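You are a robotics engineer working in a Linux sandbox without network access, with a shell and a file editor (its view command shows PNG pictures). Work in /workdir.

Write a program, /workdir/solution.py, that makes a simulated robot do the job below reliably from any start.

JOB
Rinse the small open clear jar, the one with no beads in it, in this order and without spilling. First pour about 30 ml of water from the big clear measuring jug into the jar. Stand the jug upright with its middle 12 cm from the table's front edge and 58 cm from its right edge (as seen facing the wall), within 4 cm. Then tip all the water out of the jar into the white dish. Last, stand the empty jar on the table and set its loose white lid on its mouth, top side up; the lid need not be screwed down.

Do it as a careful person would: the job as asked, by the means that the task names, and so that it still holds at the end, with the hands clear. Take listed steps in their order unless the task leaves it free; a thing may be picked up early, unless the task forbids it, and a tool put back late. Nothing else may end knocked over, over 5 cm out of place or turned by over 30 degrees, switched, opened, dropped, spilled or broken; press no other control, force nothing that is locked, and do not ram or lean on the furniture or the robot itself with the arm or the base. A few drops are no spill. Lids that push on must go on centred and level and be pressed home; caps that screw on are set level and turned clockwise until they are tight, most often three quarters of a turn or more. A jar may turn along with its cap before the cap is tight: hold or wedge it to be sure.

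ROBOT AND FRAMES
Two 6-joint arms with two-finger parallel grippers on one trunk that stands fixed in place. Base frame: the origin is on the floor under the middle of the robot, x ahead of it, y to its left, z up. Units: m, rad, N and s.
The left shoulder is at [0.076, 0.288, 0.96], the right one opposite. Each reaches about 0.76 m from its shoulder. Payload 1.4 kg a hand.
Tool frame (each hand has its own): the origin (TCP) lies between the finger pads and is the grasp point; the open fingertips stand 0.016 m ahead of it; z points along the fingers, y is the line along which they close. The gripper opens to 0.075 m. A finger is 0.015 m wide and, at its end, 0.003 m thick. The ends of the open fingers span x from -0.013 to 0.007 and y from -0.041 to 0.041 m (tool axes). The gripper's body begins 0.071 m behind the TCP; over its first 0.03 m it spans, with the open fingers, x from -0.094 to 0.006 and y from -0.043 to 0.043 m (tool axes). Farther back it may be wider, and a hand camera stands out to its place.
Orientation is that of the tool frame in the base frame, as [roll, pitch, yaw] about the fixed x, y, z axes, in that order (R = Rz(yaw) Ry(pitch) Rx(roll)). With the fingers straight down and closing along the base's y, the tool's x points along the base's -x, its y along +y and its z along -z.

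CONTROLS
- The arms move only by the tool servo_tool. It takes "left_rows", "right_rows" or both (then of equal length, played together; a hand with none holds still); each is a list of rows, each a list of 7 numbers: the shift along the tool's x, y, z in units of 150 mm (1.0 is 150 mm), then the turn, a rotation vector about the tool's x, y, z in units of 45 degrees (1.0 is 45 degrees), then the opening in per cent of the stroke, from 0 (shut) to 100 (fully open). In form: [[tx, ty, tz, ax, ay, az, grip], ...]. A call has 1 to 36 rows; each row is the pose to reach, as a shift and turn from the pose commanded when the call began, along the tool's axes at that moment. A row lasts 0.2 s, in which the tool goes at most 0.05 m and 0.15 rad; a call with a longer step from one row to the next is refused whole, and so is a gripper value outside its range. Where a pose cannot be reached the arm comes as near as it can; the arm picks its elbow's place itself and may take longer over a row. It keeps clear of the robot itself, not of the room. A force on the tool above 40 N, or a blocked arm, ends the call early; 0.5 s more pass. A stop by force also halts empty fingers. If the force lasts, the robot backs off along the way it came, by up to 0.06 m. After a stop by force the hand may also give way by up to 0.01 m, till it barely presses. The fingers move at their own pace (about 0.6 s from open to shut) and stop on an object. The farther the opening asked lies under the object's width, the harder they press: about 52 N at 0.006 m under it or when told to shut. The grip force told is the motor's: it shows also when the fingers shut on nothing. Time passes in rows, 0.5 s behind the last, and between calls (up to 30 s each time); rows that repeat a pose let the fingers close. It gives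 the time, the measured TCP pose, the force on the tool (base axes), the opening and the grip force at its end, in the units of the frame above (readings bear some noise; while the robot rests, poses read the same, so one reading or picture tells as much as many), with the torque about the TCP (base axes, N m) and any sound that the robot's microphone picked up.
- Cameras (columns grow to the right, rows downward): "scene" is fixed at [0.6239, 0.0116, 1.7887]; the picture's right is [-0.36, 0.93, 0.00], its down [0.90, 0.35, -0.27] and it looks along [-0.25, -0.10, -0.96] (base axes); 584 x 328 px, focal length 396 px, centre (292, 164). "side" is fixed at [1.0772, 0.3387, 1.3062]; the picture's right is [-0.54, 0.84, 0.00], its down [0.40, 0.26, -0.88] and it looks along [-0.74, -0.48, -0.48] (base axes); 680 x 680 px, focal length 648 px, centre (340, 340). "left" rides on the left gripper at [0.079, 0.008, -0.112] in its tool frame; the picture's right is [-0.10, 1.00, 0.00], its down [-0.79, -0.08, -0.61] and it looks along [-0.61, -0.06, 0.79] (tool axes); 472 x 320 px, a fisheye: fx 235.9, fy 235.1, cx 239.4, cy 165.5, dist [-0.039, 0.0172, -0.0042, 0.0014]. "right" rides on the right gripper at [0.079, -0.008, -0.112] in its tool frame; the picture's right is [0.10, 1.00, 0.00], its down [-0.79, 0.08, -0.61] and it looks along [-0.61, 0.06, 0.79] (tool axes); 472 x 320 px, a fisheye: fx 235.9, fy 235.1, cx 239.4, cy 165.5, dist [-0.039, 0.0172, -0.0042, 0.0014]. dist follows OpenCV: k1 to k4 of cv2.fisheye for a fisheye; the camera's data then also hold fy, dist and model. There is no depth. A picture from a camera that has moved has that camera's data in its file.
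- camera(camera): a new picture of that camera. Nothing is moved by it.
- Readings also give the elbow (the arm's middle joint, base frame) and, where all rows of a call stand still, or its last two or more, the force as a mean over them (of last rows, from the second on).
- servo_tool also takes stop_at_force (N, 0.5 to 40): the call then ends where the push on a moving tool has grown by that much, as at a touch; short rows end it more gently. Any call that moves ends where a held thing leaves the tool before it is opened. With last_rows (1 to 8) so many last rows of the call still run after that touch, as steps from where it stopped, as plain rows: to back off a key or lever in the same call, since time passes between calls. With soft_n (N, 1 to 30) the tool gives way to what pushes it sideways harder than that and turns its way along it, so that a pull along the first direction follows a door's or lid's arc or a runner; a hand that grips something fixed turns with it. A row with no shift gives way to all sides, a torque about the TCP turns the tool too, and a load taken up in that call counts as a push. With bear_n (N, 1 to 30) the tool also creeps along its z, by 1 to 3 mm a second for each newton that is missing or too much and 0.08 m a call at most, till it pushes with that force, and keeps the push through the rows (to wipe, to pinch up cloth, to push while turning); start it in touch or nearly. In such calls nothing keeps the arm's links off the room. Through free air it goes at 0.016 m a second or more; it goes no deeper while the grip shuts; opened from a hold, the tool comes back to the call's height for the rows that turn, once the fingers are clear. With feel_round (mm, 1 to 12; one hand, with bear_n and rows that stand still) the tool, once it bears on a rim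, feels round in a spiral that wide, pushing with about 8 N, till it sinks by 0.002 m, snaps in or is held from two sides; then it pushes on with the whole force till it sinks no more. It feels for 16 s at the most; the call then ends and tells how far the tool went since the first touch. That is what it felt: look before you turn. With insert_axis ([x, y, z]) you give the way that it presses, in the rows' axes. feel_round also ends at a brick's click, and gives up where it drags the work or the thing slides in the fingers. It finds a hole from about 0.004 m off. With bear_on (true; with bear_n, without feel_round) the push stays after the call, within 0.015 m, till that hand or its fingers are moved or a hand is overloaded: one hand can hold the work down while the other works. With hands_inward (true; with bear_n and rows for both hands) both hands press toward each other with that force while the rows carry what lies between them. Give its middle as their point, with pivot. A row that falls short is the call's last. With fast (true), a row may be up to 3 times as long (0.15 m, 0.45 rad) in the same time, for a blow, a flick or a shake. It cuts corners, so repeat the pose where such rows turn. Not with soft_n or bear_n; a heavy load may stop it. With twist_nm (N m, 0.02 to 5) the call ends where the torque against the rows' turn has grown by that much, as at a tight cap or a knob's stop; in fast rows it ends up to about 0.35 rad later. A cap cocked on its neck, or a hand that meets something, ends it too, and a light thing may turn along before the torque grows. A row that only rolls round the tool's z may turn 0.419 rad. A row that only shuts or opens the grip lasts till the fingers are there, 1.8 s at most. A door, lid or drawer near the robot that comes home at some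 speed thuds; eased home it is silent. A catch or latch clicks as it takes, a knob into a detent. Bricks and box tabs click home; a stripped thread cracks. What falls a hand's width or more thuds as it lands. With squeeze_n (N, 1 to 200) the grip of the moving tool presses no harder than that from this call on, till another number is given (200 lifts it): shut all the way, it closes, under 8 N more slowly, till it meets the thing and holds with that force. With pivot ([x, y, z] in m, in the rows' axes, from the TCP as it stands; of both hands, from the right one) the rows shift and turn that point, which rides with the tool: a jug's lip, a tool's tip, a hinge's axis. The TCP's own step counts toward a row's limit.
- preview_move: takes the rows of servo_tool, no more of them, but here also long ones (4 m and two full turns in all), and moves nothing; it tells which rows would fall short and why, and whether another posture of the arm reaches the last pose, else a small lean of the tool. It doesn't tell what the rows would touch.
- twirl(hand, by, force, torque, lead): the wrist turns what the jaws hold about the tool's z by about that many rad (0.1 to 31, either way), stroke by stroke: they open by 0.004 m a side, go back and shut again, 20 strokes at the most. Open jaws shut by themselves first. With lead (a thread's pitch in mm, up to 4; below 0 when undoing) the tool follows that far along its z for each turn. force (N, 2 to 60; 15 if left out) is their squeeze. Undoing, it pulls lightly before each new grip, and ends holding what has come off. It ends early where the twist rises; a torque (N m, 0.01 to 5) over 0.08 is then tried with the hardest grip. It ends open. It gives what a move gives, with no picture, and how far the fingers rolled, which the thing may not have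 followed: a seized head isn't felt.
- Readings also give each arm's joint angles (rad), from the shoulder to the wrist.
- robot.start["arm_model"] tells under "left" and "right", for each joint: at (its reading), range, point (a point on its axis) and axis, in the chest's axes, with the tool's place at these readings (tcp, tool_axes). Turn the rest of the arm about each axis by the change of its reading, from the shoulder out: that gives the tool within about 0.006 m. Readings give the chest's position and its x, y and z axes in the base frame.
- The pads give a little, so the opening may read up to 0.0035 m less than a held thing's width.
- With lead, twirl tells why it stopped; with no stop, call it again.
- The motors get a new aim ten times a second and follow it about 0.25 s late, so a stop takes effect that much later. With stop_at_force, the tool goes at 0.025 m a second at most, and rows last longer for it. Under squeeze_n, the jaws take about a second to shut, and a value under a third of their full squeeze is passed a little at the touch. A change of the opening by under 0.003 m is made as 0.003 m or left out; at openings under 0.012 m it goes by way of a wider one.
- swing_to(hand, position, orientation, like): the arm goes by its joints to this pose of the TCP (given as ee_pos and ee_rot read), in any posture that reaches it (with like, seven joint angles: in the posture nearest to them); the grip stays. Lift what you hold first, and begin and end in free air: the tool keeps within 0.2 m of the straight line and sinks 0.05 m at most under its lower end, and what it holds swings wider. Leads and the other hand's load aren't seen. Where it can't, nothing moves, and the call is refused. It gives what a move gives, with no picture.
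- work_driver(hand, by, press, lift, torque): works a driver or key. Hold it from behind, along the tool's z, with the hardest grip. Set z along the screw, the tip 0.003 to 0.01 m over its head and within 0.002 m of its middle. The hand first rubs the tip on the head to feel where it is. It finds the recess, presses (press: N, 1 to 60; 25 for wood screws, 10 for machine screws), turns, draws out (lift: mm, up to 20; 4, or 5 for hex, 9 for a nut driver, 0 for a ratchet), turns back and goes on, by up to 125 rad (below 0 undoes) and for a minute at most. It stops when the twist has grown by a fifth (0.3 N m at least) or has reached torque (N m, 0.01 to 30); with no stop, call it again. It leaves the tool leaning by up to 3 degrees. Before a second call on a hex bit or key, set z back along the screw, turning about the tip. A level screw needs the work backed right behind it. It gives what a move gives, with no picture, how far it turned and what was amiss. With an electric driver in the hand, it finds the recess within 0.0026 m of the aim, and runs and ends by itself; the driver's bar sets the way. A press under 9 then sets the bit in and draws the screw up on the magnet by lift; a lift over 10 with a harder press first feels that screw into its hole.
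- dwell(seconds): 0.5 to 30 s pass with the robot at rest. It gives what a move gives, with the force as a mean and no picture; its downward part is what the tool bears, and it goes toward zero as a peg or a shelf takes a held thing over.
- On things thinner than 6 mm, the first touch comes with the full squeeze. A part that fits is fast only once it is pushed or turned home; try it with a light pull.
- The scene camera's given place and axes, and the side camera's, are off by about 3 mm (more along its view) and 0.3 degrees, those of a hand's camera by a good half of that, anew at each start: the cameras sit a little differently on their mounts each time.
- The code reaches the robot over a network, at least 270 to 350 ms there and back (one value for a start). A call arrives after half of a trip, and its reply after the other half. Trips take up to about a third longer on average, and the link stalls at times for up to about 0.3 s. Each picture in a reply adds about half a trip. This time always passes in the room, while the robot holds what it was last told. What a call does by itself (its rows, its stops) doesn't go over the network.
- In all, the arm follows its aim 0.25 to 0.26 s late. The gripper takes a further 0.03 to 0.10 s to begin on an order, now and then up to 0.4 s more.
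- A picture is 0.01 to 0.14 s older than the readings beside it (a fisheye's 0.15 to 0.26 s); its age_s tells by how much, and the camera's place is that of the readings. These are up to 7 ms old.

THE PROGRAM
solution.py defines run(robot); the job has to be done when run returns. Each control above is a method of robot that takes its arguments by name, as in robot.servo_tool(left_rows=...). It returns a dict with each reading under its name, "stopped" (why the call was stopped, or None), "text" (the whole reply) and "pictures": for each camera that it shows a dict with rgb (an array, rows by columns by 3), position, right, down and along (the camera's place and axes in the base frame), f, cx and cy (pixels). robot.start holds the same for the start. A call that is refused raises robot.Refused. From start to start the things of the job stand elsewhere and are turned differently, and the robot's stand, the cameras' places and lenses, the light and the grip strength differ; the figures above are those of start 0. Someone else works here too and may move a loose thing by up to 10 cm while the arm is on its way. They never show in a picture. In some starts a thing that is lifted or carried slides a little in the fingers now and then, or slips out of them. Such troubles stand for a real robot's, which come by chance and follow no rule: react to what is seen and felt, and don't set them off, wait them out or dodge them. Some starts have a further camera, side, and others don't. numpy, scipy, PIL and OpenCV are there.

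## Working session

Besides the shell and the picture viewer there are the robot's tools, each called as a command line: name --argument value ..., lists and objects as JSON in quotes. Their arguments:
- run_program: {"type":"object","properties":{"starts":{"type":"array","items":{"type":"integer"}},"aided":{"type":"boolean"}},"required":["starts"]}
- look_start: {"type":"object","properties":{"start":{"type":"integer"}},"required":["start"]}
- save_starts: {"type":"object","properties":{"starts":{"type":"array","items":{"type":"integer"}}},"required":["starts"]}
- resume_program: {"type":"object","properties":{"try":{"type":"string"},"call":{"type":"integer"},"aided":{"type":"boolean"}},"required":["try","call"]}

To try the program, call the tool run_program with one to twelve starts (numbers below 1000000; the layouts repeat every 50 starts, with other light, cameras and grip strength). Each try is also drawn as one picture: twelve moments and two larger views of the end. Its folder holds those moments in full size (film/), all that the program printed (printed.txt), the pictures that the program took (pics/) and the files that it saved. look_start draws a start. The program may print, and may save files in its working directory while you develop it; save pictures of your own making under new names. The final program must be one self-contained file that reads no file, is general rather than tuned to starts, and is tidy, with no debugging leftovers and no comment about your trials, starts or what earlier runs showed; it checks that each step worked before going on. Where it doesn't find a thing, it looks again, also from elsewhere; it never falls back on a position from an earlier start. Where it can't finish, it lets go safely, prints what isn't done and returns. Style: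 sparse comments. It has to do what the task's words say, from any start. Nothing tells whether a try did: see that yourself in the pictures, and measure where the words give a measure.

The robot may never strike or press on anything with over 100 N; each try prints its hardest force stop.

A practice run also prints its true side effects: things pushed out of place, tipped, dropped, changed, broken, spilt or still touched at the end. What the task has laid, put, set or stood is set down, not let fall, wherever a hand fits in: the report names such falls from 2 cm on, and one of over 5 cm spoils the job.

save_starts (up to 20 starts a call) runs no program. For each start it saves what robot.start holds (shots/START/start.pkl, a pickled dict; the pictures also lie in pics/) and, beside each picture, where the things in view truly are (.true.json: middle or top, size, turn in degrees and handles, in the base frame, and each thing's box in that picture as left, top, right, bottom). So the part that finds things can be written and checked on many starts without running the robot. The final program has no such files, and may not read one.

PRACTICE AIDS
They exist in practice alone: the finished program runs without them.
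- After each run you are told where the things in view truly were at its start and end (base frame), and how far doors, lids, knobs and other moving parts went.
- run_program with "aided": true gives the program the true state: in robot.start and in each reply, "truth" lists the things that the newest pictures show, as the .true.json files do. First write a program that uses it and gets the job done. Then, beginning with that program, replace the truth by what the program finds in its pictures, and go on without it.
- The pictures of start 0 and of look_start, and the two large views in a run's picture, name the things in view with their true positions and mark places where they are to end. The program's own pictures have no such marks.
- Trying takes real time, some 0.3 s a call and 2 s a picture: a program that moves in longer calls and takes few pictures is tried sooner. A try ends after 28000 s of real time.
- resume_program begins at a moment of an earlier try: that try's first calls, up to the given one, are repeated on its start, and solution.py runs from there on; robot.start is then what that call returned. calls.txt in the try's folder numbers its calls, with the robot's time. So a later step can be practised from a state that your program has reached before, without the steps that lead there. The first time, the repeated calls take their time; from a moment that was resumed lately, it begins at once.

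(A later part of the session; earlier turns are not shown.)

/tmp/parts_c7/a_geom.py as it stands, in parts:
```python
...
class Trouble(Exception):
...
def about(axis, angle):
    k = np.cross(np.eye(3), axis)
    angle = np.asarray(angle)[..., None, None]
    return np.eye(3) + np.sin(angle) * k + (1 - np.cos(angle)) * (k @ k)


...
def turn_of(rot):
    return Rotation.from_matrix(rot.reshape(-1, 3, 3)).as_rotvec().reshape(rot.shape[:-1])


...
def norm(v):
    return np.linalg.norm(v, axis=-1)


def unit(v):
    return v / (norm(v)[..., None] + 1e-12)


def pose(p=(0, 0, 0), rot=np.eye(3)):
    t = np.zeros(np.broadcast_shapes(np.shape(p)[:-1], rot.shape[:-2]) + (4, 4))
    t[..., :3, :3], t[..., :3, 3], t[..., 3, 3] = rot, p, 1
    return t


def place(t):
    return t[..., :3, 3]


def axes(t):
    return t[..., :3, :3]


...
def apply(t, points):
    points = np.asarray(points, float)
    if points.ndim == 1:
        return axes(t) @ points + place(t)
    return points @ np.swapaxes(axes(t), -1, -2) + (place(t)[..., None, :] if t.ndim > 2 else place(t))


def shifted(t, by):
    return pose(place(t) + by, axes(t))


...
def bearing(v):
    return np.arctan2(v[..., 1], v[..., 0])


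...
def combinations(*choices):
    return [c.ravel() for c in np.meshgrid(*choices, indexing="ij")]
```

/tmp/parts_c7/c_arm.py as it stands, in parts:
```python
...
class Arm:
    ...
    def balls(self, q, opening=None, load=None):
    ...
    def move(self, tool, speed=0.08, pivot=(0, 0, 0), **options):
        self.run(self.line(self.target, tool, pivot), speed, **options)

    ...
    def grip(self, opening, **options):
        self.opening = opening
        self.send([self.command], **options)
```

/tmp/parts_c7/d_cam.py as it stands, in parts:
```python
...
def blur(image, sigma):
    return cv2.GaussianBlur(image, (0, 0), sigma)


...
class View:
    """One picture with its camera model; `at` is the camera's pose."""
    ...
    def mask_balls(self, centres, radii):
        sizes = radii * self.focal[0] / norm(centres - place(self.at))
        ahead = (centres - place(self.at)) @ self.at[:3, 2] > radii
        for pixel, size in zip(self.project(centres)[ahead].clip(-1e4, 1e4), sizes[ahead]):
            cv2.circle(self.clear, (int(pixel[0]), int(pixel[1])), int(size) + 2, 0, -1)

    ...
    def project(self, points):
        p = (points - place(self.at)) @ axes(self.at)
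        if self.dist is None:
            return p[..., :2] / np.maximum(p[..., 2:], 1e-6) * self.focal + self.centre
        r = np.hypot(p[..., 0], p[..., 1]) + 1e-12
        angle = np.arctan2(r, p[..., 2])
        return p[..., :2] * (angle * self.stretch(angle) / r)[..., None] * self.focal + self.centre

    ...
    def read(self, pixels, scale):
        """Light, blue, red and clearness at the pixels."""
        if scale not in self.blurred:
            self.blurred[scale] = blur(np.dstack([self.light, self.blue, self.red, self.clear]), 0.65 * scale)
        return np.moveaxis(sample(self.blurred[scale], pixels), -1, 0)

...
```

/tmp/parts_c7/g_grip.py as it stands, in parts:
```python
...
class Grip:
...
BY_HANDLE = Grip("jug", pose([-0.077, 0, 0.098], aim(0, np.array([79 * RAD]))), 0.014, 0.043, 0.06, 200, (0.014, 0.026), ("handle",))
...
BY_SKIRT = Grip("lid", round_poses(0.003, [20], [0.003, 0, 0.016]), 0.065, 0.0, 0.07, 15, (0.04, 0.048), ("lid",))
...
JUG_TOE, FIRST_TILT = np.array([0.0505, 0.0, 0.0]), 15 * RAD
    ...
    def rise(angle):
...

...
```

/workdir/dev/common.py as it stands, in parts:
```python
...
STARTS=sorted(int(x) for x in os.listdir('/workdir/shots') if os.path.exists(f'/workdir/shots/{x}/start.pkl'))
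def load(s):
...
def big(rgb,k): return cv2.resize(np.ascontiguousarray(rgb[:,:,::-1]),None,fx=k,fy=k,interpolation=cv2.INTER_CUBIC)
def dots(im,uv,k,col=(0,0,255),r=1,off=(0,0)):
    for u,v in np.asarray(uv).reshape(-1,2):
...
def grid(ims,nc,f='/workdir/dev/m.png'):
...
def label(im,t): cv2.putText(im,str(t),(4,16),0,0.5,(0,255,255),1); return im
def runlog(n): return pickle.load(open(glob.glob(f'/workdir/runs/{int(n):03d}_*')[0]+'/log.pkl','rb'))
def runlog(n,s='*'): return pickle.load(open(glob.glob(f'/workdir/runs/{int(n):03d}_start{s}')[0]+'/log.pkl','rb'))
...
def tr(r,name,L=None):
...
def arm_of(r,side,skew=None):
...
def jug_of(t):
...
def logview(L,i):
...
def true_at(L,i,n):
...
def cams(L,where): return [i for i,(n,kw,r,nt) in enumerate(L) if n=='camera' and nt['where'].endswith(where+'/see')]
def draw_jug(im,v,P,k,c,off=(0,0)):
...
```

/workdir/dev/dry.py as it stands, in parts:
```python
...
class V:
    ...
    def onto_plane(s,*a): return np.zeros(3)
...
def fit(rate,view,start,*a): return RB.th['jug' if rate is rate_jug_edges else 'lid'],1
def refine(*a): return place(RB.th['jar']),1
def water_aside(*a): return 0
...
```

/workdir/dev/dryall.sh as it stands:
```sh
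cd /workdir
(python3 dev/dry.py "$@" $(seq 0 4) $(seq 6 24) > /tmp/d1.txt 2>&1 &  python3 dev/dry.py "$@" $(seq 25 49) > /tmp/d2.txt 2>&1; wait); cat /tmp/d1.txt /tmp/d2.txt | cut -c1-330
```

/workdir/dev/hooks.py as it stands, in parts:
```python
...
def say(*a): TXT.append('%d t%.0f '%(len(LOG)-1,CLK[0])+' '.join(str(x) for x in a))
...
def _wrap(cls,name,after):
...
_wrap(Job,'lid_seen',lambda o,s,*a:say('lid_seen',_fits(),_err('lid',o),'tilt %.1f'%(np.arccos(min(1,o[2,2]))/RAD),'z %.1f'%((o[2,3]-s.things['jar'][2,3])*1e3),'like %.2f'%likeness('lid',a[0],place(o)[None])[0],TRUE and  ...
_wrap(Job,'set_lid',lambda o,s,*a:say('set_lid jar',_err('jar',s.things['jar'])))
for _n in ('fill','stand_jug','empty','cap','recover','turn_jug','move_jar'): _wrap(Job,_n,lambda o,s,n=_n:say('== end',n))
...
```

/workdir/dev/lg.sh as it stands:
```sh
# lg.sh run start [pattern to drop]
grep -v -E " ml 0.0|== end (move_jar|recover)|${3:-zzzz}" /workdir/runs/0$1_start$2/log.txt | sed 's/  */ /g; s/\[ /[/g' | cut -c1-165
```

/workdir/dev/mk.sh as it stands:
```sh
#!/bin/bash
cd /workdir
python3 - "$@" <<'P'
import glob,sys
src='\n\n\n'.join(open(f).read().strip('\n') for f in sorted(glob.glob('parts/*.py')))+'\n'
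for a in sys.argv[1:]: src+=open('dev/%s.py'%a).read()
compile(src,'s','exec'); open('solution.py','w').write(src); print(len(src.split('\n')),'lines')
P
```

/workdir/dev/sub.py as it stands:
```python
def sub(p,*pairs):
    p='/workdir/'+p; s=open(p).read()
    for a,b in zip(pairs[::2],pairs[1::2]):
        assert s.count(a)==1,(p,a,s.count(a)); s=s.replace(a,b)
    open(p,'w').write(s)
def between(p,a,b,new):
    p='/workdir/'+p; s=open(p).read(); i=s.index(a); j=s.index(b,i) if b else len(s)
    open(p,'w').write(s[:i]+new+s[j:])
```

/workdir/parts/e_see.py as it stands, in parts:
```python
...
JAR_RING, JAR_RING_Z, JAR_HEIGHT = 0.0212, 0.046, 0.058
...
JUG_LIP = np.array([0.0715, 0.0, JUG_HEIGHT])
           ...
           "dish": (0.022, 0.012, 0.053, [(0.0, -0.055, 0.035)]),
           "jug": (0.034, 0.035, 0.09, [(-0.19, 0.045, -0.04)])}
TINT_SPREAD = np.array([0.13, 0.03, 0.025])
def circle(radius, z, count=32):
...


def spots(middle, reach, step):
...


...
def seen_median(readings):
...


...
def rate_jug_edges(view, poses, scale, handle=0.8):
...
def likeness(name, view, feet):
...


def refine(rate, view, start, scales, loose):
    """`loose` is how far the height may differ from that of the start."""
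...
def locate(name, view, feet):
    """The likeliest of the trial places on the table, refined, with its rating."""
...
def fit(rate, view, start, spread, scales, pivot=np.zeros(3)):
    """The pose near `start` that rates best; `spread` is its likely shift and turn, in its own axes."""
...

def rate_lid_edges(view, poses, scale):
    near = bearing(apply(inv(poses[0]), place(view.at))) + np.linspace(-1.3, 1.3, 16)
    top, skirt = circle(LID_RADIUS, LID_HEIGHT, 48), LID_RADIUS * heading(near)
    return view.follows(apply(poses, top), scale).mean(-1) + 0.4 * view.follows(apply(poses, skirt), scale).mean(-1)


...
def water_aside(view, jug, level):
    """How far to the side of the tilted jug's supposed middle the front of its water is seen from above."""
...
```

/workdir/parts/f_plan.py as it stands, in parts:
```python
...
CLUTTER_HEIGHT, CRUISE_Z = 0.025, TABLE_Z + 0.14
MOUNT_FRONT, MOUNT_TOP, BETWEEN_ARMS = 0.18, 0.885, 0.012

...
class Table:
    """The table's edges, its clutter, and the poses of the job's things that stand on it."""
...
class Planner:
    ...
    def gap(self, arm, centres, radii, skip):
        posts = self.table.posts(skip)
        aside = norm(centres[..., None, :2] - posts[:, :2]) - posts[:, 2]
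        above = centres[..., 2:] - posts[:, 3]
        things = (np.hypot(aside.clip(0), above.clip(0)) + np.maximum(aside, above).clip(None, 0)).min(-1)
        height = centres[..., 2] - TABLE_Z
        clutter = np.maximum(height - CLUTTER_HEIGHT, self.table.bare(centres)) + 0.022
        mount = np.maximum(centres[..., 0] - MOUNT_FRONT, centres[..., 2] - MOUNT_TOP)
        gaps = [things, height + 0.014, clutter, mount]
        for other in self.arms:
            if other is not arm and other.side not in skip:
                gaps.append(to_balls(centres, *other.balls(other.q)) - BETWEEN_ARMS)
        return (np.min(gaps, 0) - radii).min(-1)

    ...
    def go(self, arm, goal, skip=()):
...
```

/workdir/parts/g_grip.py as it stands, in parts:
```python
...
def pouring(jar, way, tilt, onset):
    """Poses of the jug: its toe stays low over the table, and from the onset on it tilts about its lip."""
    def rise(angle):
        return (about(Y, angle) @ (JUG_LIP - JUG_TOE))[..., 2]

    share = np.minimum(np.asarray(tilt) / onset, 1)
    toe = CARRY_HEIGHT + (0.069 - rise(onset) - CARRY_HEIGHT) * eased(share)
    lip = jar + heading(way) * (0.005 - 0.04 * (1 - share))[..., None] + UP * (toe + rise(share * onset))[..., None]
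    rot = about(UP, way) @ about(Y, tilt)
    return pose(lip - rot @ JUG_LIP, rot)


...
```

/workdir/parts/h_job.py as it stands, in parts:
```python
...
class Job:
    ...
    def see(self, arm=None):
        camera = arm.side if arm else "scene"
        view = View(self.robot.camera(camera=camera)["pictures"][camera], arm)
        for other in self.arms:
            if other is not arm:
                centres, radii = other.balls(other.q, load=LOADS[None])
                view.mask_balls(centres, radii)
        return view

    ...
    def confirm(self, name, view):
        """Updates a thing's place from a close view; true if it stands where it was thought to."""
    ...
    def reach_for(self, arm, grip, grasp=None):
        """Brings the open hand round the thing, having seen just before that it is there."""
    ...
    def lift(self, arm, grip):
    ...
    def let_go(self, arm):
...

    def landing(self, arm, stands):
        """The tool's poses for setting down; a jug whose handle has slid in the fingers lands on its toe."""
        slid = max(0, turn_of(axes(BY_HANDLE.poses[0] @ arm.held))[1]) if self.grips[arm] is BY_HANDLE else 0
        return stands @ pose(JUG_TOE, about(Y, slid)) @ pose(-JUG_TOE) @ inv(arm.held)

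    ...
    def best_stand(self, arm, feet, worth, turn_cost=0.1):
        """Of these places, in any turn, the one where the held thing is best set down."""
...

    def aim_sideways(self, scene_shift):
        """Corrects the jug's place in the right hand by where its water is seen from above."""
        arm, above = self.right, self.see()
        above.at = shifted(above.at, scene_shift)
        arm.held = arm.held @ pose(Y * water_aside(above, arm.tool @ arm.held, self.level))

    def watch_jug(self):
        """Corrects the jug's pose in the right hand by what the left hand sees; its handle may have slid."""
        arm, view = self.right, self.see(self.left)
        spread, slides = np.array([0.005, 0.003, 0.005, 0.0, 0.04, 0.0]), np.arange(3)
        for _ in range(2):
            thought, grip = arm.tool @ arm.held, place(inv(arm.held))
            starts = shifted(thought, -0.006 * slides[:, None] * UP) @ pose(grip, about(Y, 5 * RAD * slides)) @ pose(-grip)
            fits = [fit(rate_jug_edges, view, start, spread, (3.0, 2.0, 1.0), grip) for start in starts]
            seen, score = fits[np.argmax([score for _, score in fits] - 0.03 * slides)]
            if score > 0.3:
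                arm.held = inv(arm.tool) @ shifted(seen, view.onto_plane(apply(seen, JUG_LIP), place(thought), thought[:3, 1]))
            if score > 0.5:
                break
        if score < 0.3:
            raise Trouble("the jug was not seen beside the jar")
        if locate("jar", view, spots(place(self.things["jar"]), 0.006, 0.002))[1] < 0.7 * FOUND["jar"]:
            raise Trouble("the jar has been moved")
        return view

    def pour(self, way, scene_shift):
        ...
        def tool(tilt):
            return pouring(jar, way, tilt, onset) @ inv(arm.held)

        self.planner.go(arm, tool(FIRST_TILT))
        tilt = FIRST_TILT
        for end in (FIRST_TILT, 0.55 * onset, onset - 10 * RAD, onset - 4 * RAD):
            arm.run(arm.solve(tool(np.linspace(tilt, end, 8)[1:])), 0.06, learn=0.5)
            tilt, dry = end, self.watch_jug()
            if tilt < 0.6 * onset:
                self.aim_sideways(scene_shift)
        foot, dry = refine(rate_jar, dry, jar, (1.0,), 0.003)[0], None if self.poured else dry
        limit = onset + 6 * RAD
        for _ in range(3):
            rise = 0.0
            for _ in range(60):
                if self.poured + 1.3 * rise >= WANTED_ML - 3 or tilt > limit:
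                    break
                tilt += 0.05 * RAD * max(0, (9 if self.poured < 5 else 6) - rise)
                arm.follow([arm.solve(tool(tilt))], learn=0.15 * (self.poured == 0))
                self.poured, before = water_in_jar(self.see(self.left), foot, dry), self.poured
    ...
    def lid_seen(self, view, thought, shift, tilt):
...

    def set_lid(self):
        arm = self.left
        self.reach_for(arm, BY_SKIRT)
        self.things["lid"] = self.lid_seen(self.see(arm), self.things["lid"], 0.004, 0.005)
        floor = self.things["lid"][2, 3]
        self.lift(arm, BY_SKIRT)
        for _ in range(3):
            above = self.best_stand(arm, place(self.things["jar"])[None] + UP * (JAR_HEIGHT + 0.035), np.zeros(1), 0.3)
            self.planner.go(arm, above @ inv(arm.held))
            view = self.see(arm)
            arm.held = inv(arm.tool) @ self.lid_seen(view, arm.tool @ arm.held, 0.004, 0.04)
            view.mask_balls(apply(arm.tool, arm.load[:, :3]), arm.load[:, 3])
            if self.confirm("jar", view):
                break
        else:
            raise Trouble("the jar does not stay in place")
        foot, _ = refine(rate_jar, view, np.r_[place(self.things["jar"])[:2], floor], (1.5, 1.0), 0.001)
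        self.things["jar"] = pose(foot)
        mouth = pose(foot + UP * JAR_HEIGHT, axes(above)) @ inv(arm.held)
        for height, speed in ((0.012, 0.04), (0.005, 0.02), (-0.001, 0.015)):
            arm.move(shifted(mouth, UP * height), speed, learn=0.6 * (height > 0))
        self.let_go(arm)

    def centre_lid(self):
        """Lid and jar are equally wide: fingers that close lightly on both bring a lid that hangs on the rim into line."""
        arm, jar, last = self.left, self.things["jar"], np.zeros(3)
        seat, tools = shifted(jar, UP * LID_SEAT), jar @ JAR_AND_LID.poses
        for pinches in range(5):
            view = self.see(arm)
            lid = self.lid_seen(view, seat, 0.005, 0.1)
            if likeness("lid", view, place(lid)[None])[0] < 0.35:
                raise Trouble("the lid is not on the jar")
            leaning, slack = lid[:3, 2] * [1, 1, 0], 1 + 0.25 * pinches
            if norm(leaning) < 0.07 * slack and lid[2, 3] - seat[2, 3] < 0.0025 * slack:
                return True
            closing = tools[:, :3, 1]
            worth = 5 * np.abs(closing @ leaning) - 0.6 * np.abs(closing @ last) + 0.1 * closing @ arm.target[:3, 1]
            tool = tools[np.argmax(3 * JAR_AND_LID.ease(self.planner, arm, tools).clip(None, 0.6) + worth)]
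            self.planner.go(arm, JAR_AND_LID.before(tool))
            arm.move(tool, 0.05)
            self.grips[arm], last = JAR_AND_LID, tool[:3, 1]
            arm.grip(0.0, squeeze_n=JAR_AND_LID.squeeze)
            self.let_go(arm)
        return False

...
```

View /workdir/runs/026_start6/film/11_200s.png

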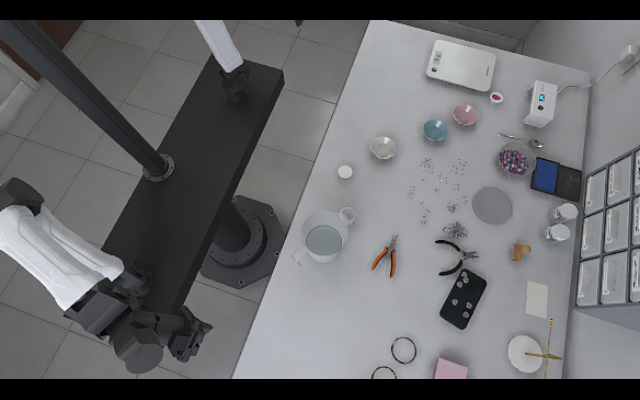

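```bash
cd /workdir; cat > dev/t2.py <<'E'
exec(open('/workdir/dev/common.py').read())
def tint(name,view,feet):
    radius,z,around,tints=PATCHES[name]
    patch,table=(seen_median(view.read(view.project(feet[:,None]+points),1.5)) for points in (circle(np.resize([radius,radius/2],18),z,18),circle(np.resize([0,0.008,0.016],30)+around,0,30)))
    return (patch-table).T[0]
for run,s in[(24,0),(24,1),(24,21),(25,2),(25,3),(25,4),(25,6),(26,7)]:
    L=runlog(run,s)
    for i in cams(L,'look_at_jug')[:3 if s!=7 else 1]:
        v=logview(L,i); T=true_at(L,i,'jug'); f,sc=refine(rate_water,v,place(T),(2.,1.),.004)
        P=pose(spots(f,.006,.002)); e=rate_jug_edges(v,P,2.0,0).max(); e0=rate_jug_edges(v,pose(np.array([p for p in spots(f,.12,.004) if norm(p-f)>.02])),2.0,0).max()
        print(s,i,'water %.2f like %.2f'%(sc,likeness('jug',v,f[None])[0]),tint('jug',v,f[None]).round(3),'edges %.2f false %.2f'%(e,e0))
E
python3 dev/t2.py
```

```text
0 15 water 0.62 like 1.00 [-0.211  0.029 -0.026] edges 0.53 false 0.26
0 17 water 0.61 like 1.00 [-0.198  0.023 -0.025] edges 0.58 false 0.34
0 45 water 0.66 like 1.00 [-0.191  0.033 -0.029] edges 0.72 false 0.29
1 16 water 0.58 like 1.00 [-0.161  0.036 -0.029] edges 0.60 false 0.28
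1 18 water 0.59 like 1.00 [-0.177  0.025 -0.022] edges 0.55 false 0.34
21 15 water 0.62 like 1.00 [-0.195  0.039 -0.034] edges 0.58 false 0.25
21 17 water 0.60 like 1.00 [-0.159  0.026 -0.026] edges 0.58 false 0.33
2 15 water 0.56 like 1.00 [-0.181  0.033 -0.029] edges 0.50 false 0.20
2 17 water 0.59 like 1.00 [-0.166  0.039 -0.031] edges 0.56 false 0.26
2 35 water 0.60 like 1.00 [-0.197  0.032 -0.028] edges 0.61 false 0.24
3 17 water 0.60 like 1.00 [-0.214  0.025 -0.022] edges 0.49 false 0.22
3 19 water 0.61 like 1.00 [-0.19   0.026 -0.025] edges 0.50 false 0.34
3 38 water 0.61 like 1.00 [-0.164  0.033 -0.029] edges 0.51 false 0.28
4 16 water 0.57 like 1.00 [-0.155  0.037 -0.029] edges 0.52 false 0.37
4 18 water 0.52 like 1.00 [-0.177  0.023 -0.022] edges 0.56 false 0.34
6 16 water 0.58 like 1.00 [-0.161  0.031 -0.026] edges 0.50 false 0.22
6 18 water 0.64 like 1.00 [-0.221  0.024 -0.024] edges 0.66 false 0.37
6 45 water 0.53 like 1.00 [-0.133  0.032 -0.027] edges 0.50 false 0.20
7 16 water 0.56 like 0.56 [-0.136  0.006 -0.008] edges 0.61 false 0.30
```

```bash
cd /workdir; cat > dev/t2.py <<'E'
exec(open('/workdir/dev/common.py').read())
PATCHES['jug'][3].append((-0.15,0.018,-0.016)); out=[]
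for s in STARTS:
    d,T=load(s)
    if 'water jug' not in T: continue
    v=View(d['pictures']['scene']); tb=Table(); tb.front=T['work table']['top'][0]-.4; p=place(jug_of(T['water jug']))
    for side in('left','right'):
        A=arm_of(d,side); v.mask_balls(*A.balls(A.q))
    F=tb.spots(.003); far=norm(F-p)>.06
    out.append((locate('jug',v,F[~far])[1],locate('jug',v,F[far])[1]))
out=np.array(out); print(np.sort(out[:,0])[:8].round(2),np.sort(out[:,1])[-8:].round(2))
L=runlog(27,3); L0=runlog(26,3); a=L0[152][3]['arms']['left']; last=None
for n,kw,r,nt in L[:6]:
    if n!='camera': last=r; continue
    A=arm_of(last,'left',a['skew']); A.holds='lid'; A.held=a['held']; v=View(r['pictures']['left'],A); lid,sc=fit(rate_lid_edges,v,A.tool@A.held,np.array([.002]*3+[.03,.03,0]),(2.,1.))
    A.held=inv(A.tool)@lid; v.mask_balls(apply(A.tool,A.load[:,:3]),A.load[:,3]); jar=place(L0[152][3]['things']['jar'])
    for loose in(.0005,.002,.005):
        f,s2=refine(rate_jar,v,jar,(2,1.5,1.),loose); print('%.2f %.2f'%(sc,s2),((place(lid)-f)*1e3).round(1),end=' | ')
    print((np.array(tr(r,'jar lid')['centre'])-tr(r,'spare bead jar')['centre'])*1e3+[0,0,23],unit(jar+.05*UP-place(v.at)).round(2))
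E
python3 dev/t2.py
```

```text
[0.53 0.53 0.53 0.54 0.54 0.55 0.55 0.55] [0.4  0.4  0.41 0.43 0.44 0.45 0.46 0.46]
0.50 0.50 [ 3.2 -0.1 72.2] | 0.50 0.51 [ 3.5 -0.4 71.2] | 0.50 0.51 [ 3.6 -0.4 71.1] | [ 4.  0. 72.] [ 0.57 -0.4  -0.72]
0.49 0.39 [ 4.1  1.1 63.9] | 0.49 0.40 [ 5.4 -0.1 61.5] | 0.49 0.44 [ 7.1 -1.8 58.5] | [ 4.  1. 64.] [ 0.59 -0.42 -0.69]
0.51 0.33 [ 3.9  1.1 58. ] | 0.51 0.39 [ 6.3 -1.5 54. ] | 0.51 0.44 [ 7.3 -2.2 52.5] | [ 4.  2. 58.] [ 0.61 -0.43 -0.67]
```

```bash
cd /workdir; bash dev/lg.sh 26 3 | grep -E " ml |aside|watch_j" | cut -c1-110 | tail -22; cat > dev/t2.py <<'E'
exec(open('/workdir/dev/common.py').read())
L=runlog(26,3); I=cams(L,'pour'); ims=[]
for i in I[-10:-1:1]+[I[-1]]+cams(L,'reach_for')[-2:-1]+cams(L,'empty')[-1:]:
    v=logview(L,i); c=v.project(place(L[I[0]][3]['things']['jar'])+.03*UP).astype(int); c=np.clip(c,60,[412,260])
    ims.append(label(big((255*(v.rgb[c[1]-60:c[1]+60,c[0]-60:c[0]+60]/255.)**.8).astype('u1'),2.3)[::-1,::-1].copy(),i))
grid(ims,4)
E
python3 dev/t2.py
```

```text
42 t116 watch_jar [-4.8 -4.5 -0.6]
52 t147 watch_jug [0.63, 0.51, 0.17] tilt 15.9 true 14.4 lip err [0.6 -3.6 3.8] true lip-jar [-30.5 7.3 151.8]
53 t147 aside 4.0
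55 t153 watch_jug [0.84, 0.81, 0.59] tilt 35.3 true 33.1 lip err [-0.3 -2.4 0.9] true lip-jar [-14.5 2.8 116.9
56 t153 aside 2.0
58 t158 watch_jug [0.78, 0.73, 0.48] tilt 53.5 true 50.7 lip err [-1.2 -3.1 -0.2] true lip-jar [-4.6 2. 89.3]
60 t161 watch_jug [0.73, 0.64, 0.37] tilt 58.5 true 55.5 lip err [-2. -4. -2.] true lip-jar [0.4 3.5 79.2]
94 t189 ml 4.6 tilt 66.4 goal 66.3 true 63.4 [5.2 4.7 69.5]
96 t190 ml 10.9 tilt 66.5 goal 66.5 true 63.4 [5.2 4.7 69.5]
98 t192 ml 12.2 tilt 66.5 goal 66.5 true 63.4 [5.2 4.7 69.5]
100 t194 ml 16.5 tilt 66.7 goal 66.7 true 64.1 [4.7 4.7 69.3]
102 t195 ml 20.5 tilt 66.7 goal 66.8 true 64.1 [4.7 4.7 69.3]
104 t197 ml 20.5 tilt 66.7 goal 66.9 true 64.1 [4.7 4.7 69.3]
106 t198 ml 22.1 tilt 67.2 goal 67.2 true 64.1 [5.7 4.7 71.3]
108 t200 ml 22.8 tilt 67.2 goal 67.4 true 64.3 [5.5 4.6 69.9]
110 t202 ml 27.1 tilt 67.6 goal 67.7 true 65.1 [4.9 4.6 69.6]
113 t206 ml 32.0 tilt 62.9 goal 62.7 true 60.3 [4.3 2. 68.3]
```

View /workdir/dev/m.png

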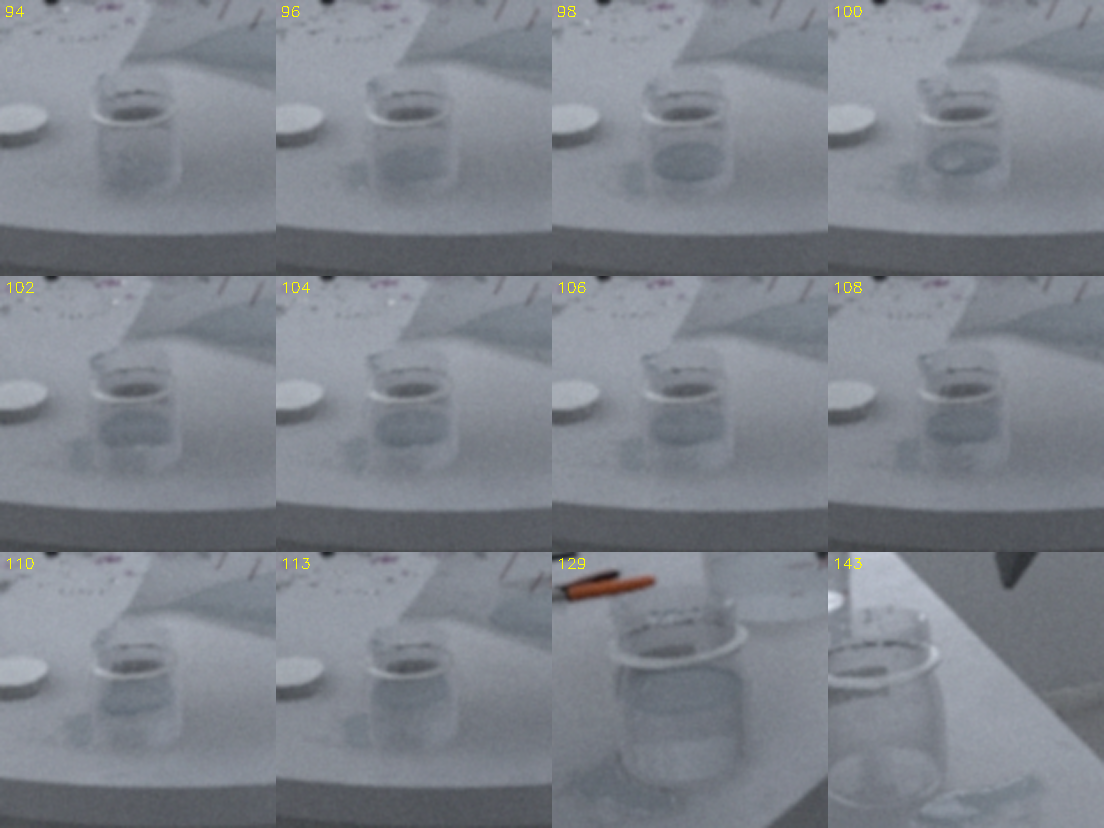

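```bash
cd /workdir; cat > dev/pud.py <<'E'
exec(open('/workdir/dev/common.py').read())
ims=[]
for a in sys.argv[1:]:
    run,s=map(int,a.split('_')); L=runlog(run,s); I=cams(L,'pour')
    if not I: continue
    I=[i for i in I if i>max(j for j in cams(L,'watch_jug') if j<I[-1])]
    v0,v=logview(L,I[0]),logview(L,I[-1]); c=v.project(place(v.nt['things']['jar'])+.03*UP).astype(int); c=np.clip(c,60,[412,260]); sl=np.s_[c[1]-55:c[1]+55,c[0]-60:c[0]+60]
    d=blur((v.blue-v.red-.3*v.light)-(v0.blue-v0.red-.3*v0.light),1.); d-=np.median(d)
    t=a
    if 'truth' in L[0][2]:
        i=I[-3]; T=true_at(L,i,'jug'); A=v.arms['right']; t+=' %s'%((apply(T,JUG_LIP)-place(true_at(L,i,'jar')))@about(UP,bearing((A.tool@A.held)[:3,1])-np.pi/2)*1e3).round().astype(int)
    im=np.hstack([big((255*(v.rgb[sl]/255.)**.8).astype('u1'),1.55)[::-1,::-1],big(np.dstack([(100+d[sl]*1000).clip(0,255).astype('u1')]*3),1.55)[::-1,::-1]])
    ims.append(label(im.copy(),t))
grid(ims,3)
E
python3 dev/pud.py 24_0 24_1 24_21 25_0 25_1 26_0 26_2 26_3 26_4
```

```text
(no output)
```

View /workdir/dev/m.png

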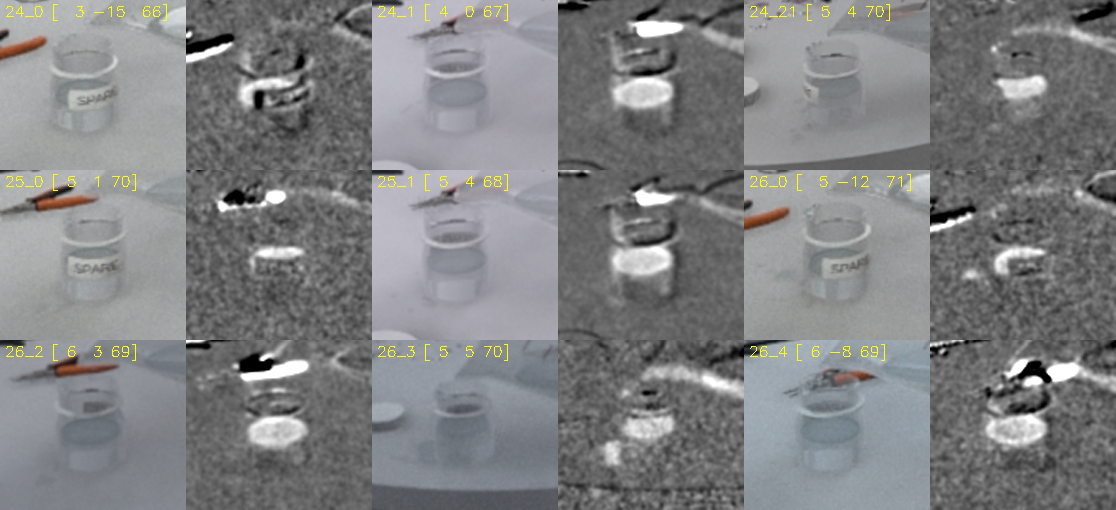

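```bash
cd /workdir; python3 - <<'E'
exec(open('dev/sub.py').read())
sub('parts/g_grip.py',"(0.005 - 0.04 * (1 - share))","(0.001 - 0.036 * (1 - share))")
sub('parts/e_see.py',"[(-0.19, 0.045, -0.04)])}","[(-0.19, 0.045, -0.04), (-0.15, 0.018, -0.016)])}",
"def rate_lid_edges(",'''def fit_held_jug(view, thought, grip):
    """The jug's pose and rating; its handle may have turned about the point `grip` and slid through the fingers."""
    angle, ahead, drop = combinations(np.arange(-4, 37, 2) * RAD, np.arange(-0.032, 0.021, 0.004), np.arange(-0.008, 0.06, 0.004))
    shifts = ahead[:, None] * np.cross(thought[:3, 1], UP) - drop[:, None] * UP
    trials = shifted(thought, shifts) @ pose(grip, about(Y, angle)) @ pose(-grip)
    likeliest = np.argsort(2 * norm(shifts) - rate_jug_edges(view, trials, 2.0))[:3]
    spread = np.array([0.005, 0.003, 0.005, 0.0, 0.04, 0.0])
    fits = [fit(rate_jug_edges, view, start, spread, (2.0, 1.0), grip) for start in (thought, *trials[likeliest])]
    return max(fits, key=lambda pair: pair[1] - 2 * norm(place(pair[0]) - place(thought)))


def rate_lid_edges(''')
sub('parts/f_plan.py',"        gaps = [things, height + 0.014, clutter, mount]","        gaps = [things, height + 0.014, clutter, mount, norm(centres - BASES[arm.side]) - BASE_RADIUS]",
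"MOUNT_FRONT, MOUNT_TOP, BETWEEN_ARMS = 0.18, 0.885, 0.012","MOUNT_FRONT, MOUNT_TOP, BASE_RADIUS, BETWEEN_ARMS = 0.18, 0.885, 0.08, 0.012")
between('parts/h_job.py',"        spread, slides = np.array","        if locate(\"jar\", view, spots(place(self.things",'''        thought = arm.tool @ arm.held
        seen, score = fit_held_jug(view, thought, place(inv(arm.held)))
        if score < 0.33:
            raise Trouble("the jug was not seen beside the jar")
        arm.held = inv(arm.tool) @ shifted(seen, view.onto_plane(apply(seen, JUG_LIP), place(thought), thought[:3, 1]))
        if norm(place(inv(arm.held)) - place(BY_HANDLE.poses[0])) > 0.03 or self.slid(arm) > 22 * RAD:
            raise Trouble("the jug has slid too far in the fingers")
''')
sub('parts/h_job.py',"limit = onset + 6 * RAD","limit = onset + 8 * RAD",
"""    def landing(self, arm, stands):
""","""    def slid(self, arm):
        return max(0, turn_of(axes(BY_HANDLE.poses[0] @ arm.held))[1]) if self.grips[arm] is BY_HANDLE else 0

    def landing(self, arm, stands):
""","""        slid = max(0, turn_of(axes(BY_HANDLE.poses[0] @ arm.held))[1]) if self.grips[arm] is BY_HANDLE else 0
        return stands @ pose(JUG_TOE, about(Y, slid))""","""        return stands @ pose(JUG_TOE, about(Y, self.slid(arm)))""",
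"by what the left hand sees; its handle may have slid.","by what the left hand sees.")
between('parts/h_job.py',"    def set_lid","    def centre_lid",'''    def see_held_lid(self):
        """A view past the lid in the left hand, whose pose in the fingers it updates."""
        arm, view = self.left, self.see(self.left)
        arm.held = inv(arm.tool) @ self.lid_seen(view, arm.tool @ arm.held, 0.003, 0.04)
        view.mask_balls(apply(arm.tool, arm.load[:, :3]), arm.load[:, 3])
        return view

    def set_lid(self):
        arm = self.left
        self.reach_for(arm, BY_SKIRT)
        self.things["lid"] = self.lid_seen(self.see(arm), self.things["lid"], 0.004, 0.005)
        floor = self.things["lid"][2, 3]
        self.lift(arm, BY_SKIRT)
        for _ in range(3):
            above = self.best_stand(arm, place(self.things["jar"])[None] + UP * (JAR_HEIGHT + 0.028), np.zeros(1), 0.3)
            self.planner.go(arm, above @ inv(arm.held))
            view = self.see_held_lid()
            if self.confirm("jar", view):
                break
        else:
            raise Trouble("the jar does not stay in place")
        for height in (0.014, 0.008, 0.004, 0.003, 0.003, 0.003, 0.003, 0.003):
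            foot, _ = refine(rate_jar, view, np.r_[place(self.things["jar"])[:2], floor], (2.0, 1.0), 0.0004)
            self.things["jar"], miss = pose(foot), foot + UP * JAR_HEIGHT - place(arm.tool @ arm.held)
            if height <= 0.003 and norm(miss[:2]) < 0.0012:
                break
            arm.move(shifted(arm.target, miss + UP * height), 0.02, learn=0)
            view = self.see_held_lid()
        arm.rise(foot[2] + JAR_HEIGHT - 0.001 - (arm.tool @ arm.held)[2, 3], 0.015, learn=0)
        # Opened only a little at first, the fingers keep the lid from sliding off while it settles.
        arm.holds = None
        arm.grip(arm.width + 0.005)
        self.let_go(arm)

''')
sub('dev/dry.py',"def refine(*a)","def fit_held_jug(*a): return RB.th['jug'],1\ndef refine(*a)")
sub('dev/hooks.py',"_wrap(Job,'set_lid',","_wrap(Job,'see_held_lid',lambda o,s:say('  held lid - jar',(place(s.left.tool@s.left.held)-place(s.things['jar']))*1e3))\n_wrap(Job,'set_lid',")
E
cat > dev/t2.py <<'E'
exec(open('/workdir/dev/common.py').read())
import time
for run,s in[(26,6),(26,0),(25,0),(26,4),(24,21),(26,2)]:
    L=runlog(run,s)
    for i in [j for j in cams(L,'watch_jug') if L[j][1]['camera']=='left'][:4]:
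        v=logview(L,i); A=v.arms['right']; th=A.tool@A.held; t=time.time(); seen,sc=fit_held_jug(v,th,place(inv(A.held))); T=true_at(L,i,'jug')
        seen=shifted(seen,v.onto_plane(apply(seen,JUG_LIP),place(th),th[:3,1])); H=inv(A.tool)@seen
        print(s,i,'%.2f tilt %.1f true %.1f'%(sc,np.arccos(seen[2,2])/RAD,tr(L[i][2],'water jug')['tilt']),((apply(seen,JUG_LIP)-apply(T,JUG_LIP))@axes(pose(rot=about(UP,bearing(th[:3,1])-np.pi/2)))*1e3).round(1),'grip',((place(inv(H))-place(BY_HANDLE.poses[0]))*1e3).round(),'slid %.0f'%(turn_of(axes(BY_HANDLE.poses[0]@H))[1]/RAD),'w %.4f cpu %.1f'%(A.width,time.time()-t))
E
OMP_NUM_THREADS=1 python3 dev/t2.py
```

```text
6 59 0.44 tilt 28.5 true 29.0 [-0.3 14.1  9.1] grip [ 4.  0. 21.] slid 19 w 0.0219 cpu 0.4
0 61 0.68 tilt 15.6 true 15.0 [0.4 7.4 1.8] grip [ 3.  0. -5.] slid 1 w 0.0197 cpu 0.4
0 64 0.63 tilt 33.0 true 33.0 [-2.7  1.8  6.9] grip [ 7.  9. -2.] slid -0 w 0.0197 cpu 0.4
0 67 0.63 tilt 53.7 true 52.0 [-0.2  4.7  2.6] grip [ 4.  8. -4.] slid 2 w 0.0197 cpu 0.4
0 69 0.61 tilt 56.1 true 56.0 [-1.1  5.5  5.9] grip [ 5.  8. -1.] slid 0 w 0.0197 cpu 0.4
0 61 0.56 tilt 25.6 true 25.0 [-1.4 -1.5  4.2] grip [11.  0. -3.] slid 11 w 0.0194 cpu 0.4
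0 64 0.81 tilt 42.8 true 42.0 [-3.3 -3.9  4.9] grip [13.  3.  3.] slid 14 w 0.0196 cpu 0.4
0 67 0.77 tilt 53.5 true 52.0 [-2.7 -3.3  4.6] grip [13.  2.  2.] slid 15 w 0.0196 cpu 0.4
0 70 0.75 tilt 58.8 true 57.0 [-3.1 -3.7  3.1] grip [12.  2.  2.] slid 16 w 0.0196 cpu 0.4
4 75 0.73 tilt 17.2 true 17.0 [-3.6 -0.8  6.7] grip [ 7.  0. -3.] slid 2 w 0.0196 cpu 0.4
4 78 0.55 tilt 31.5 true 33.0 [ -7.1 -12.7  11.5] grip [12. 10.  0.] slid 0 w 0.0196 cpu 0.4
4 81 0.76 tilt 50.8 true 50.0 [-5.2  0.1  4.4] grip [7. 4. 2.] slid 5 w 0.0196 cpu 0.4
4 83 0.81 tilt 58.6 true 57.0 [-5.8 -0.4  2.2] grip [6. 4. 1.] slid 6 w 0.0196 cpu 0.4
21 31 0.83 tilt 16.4 true 15.0 [-1.1  1.5  1.5] grip [ 4.  0. -6.] slid 1 w 0.0192 cpu 0.3
21 33 1.04 tilt 40.5 true 39.0 [-2.2 -2.2  1.3] grip [ 5.  0. -4.] slid 2 w 0.0192 cpu 0.3
21 35 0.92 tilt 53.1 true 52.0 [-2.5 -3.9  2.4] grip [ 5.  0. -3.] slid 2 w 0.0192 cpu 0.3
21 37 0.89 tilt 59.2 true 58.0 [-3.6 -4.   0.8] grip [ 4. -0. -2.] slid 2 w 0.0192 cpu 0.3
2 64 0.96 tilt 16.3 true 16.0 [-5.5 -1.9  5.7] grip [ 4. -0. -5.] slid 2 w 0.0199 cpu 0.3
2 67 0.92 tilt 34.9 true 33.0 [-5.4 -7.1  6.1] grip [ 5.  1. -4.] slid 3 w 0.0199 cpu 0.3
2 70 0.82 tilt 52.3 true 51.0 [-4.5 -5.9  4.1] grip [ 4. -0. -3.] slid 3 w 0.0199 cpu 0.3
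2 72 0.86 tilt 58.3 true 57.0 [-6.5 -5.3  3.1] grip [ 5. -0. -2.] slid 3 w 0.0199 cpu 0.3
```

```bash
cd /workdir; for s in 0 4 2; do bash dev/lg.sh 26 $s " ml " | grep -B3 -A9 "watch_jar" | cut -c1-125 | grep -v -E "reach jug|lift jug"; done; cat > dev/t2.py <<'E'
exec(open('/workdir/dev/common.py').read())
ims=[]
for run,s in[(26,0),(26,4)]:
    L=runlog(run,s); I=cams(L,'aim_sideways'); j=[i for i in cams(L,'fill') if i<I[0]][-1]; v0=logview(L,j); fa=place(L[j+1][3]['things']['jar']); jar=place(L[I[0]][3]['things']['jar'])
    for i in [j]+I[:2]:
        v=logview(L,i); A=v.arms['right']; c=v.project(fa+[-.04,-.02,.03]).astype(int); o=np.clip(c-[46,42],0,None); im=big((255*((v.rgb[o[1]:o[1]+84,o[0]:o[0]+92]-60.).clip(0,160)/160)).astype('u1'),4)
        dots(im,v.project(fa+circle(JAR_RING,JAR_RING_Z,16)),4,(0,0,255),.8,o)
        if i!=j: v.at=shifted(v.at,jar-fa); draw_jug(im,v,A.tool@A.held,4,(0,255,0),o)
        ims.append(im)
grid(ims,3)
E
python3 dev/t2.py
```

```text
48 t139 confirm jar True 0.74 [-3.9 3.5 -0. ]
50 t146 confirm jar True 0.44 [1.1 -4. 2.2]
52 t150 confirm jar True 0.54 [0.9 -5.1 2.8]
52 t150 watch_jar [0.5 -4.3 3.2]
61 t171 watch_jug [0.66, 0.56, 0.21] tilt 15.6 true 14.1 lip err [-2.9 6.8 1.8] true lip-jar [-28.9 -10.1 157.3]
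62 t171 aside -9.0
64 t176 watch_jug [0.61, 0.49, 0.24] tilt 33.0 true 33.3 lip err [-3.2 0.4 6.9] true lip-jar [-17.4 -6.2 124.4]
65 t176 aside 1.0
67 t182 watch_jug [0.61, 0.59, 0.38] tilt 53.7 true 52.1 lip err [-2.4 4. 2.6] true lip-jar [-3.1 -8.6 86.7]
69 t185 watch_jug [0.6, 0.51, 0.33] tilt 57.7 true 56.1 lip err [-3. 4.6 2.5] true lip-jar [0.3 -9. 79. ]
119 t237 == end fill
61 t166 confirm jar True 0.53 [-1.8 -0.7 0.1]
63 t173 confirm jar True 0.45 [1.9 -5.8 1.4]
65 t176 confirm jar True 0.40 [-0.7 -6.2 4.1]
65 t176 watch_jar [0.3 -7.2 3.5]
75 t204 watch_jug [0.7, 0.65, 0.25] tilt 17.1 true 17.1 lip err [-2.2 -2.9 6.8] true lip-jar [-30.2 -4.2 144. ]
76 t204 aside -10.0
78 t210 watch_jug [0.53, 0.61, 0.35] tilt 36.9 true 33.1 lip err [7.5 -10.2 -0.6] true lip-jar [-15.9 6.1 123.9]
79 t210 aside 6.0
81 t215 watch_jug [0.71, 0.63, 0.34] tilt 50.8 true 49.7 lip err [-3.9 -3.2 4.3] true lip-jar [-7.5 -1.1 89.4]
83 t218 watch_jug [0.81, 0.76, 0.53] tilt 58.5 true 55.9 lip err [-4.1 -4. 2.4] true lip-jar [2.5 -0. 76.5]
141 t273 == end fill
50 t132 confirm jar True 0.59 [5.8 5.4 -0.1]
52 t140 confirm jar True 0.50 [-0.5 -6.4 -0. ]
54 t144 confirm jar True 0.47 [2.8 -8.4 2.2]
54 t144 watch_jar [-0.6 -6.4 4. ]
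64 t174 watch_jug [0.94, 0.86, 0.29] tilt 16.2 true 15.7 lip err [-1.4 -5.7 5.7] true lip-jar [-26.7 -3.1 151.5]
65 t174 aside -1.0
67 t179 watch_jug [0.92, 0.85, 0.37] tilt 34.9 true 33.8 lip err [3.1 -8.3 6.1] true lip-jar [-16.1 5.2 120.5]
68 t179 aside 1.0
70 t184 watch_jug [0.82, 0.75, 0.3] tilt 52.3 true 50.9 lip err [2.5 -7. 4.1] true lip-jar [-5. 3.6 87.9]
72 t187 watch_jug [0.86, 0.77, 0.29] tilt 58.3 true 55.9 lip err [1. -8.3 3.1] true lip-jar [0.5 2.5 77.4]
126 t239 == end fill
```

View /workdir/dev/m.png

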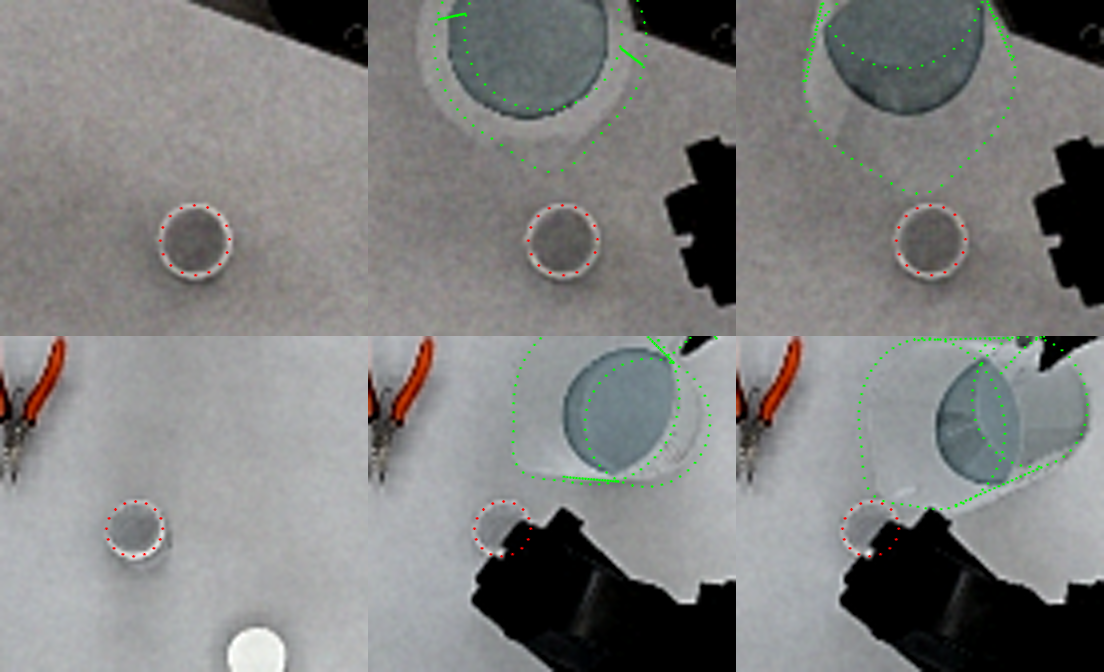

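```bash
cd /workdir; python3 - <<'E'
exec(open('dev/sub.py').read())
sub('parts/h_job.py',"""            if tilt < 0.6 * onset:
                self.aim_sideways(scene_shift)
""","""            self.aim_sideways(scene_shift, 0.015 if tilt < 0.6 * onset else 0.005)
""","def aim_sideways(self, scene_shift):","def aim_sideways(self, scene_shift, most):",
"pose(Y * water_aside(above, arm.tool @ arm.held, self.level))","pose(Y * np.clip(water_aside(above, arm.tool @ arm.held, self.level), -most, most))",
"""        if norm(place(inv(arm.held)) - place(BY_HANDLE.poses[0])) > 0.03 or self.slid(arm) > 22 * RAD:""",
"""        if inv(arm.held)[2, 3] - BY_HANDLE.poses[0, 2, 3] > 0.015 or self.slid(arm) > 22 * RAD:""",
"view.mask_balls(centres, radii)","view.mask_balls(centres, radii + 0.005)")
E
export OMP_NUM_THREADS=1; bash dev/dryall.sh | grep -v "high jar" | tr '\n' ' ' | cut -c1-1500; dev/mk.sh hooks
```

```text
47 RJlc; 48 rRRJlc; 49 RJlc;  
1561 lines
```

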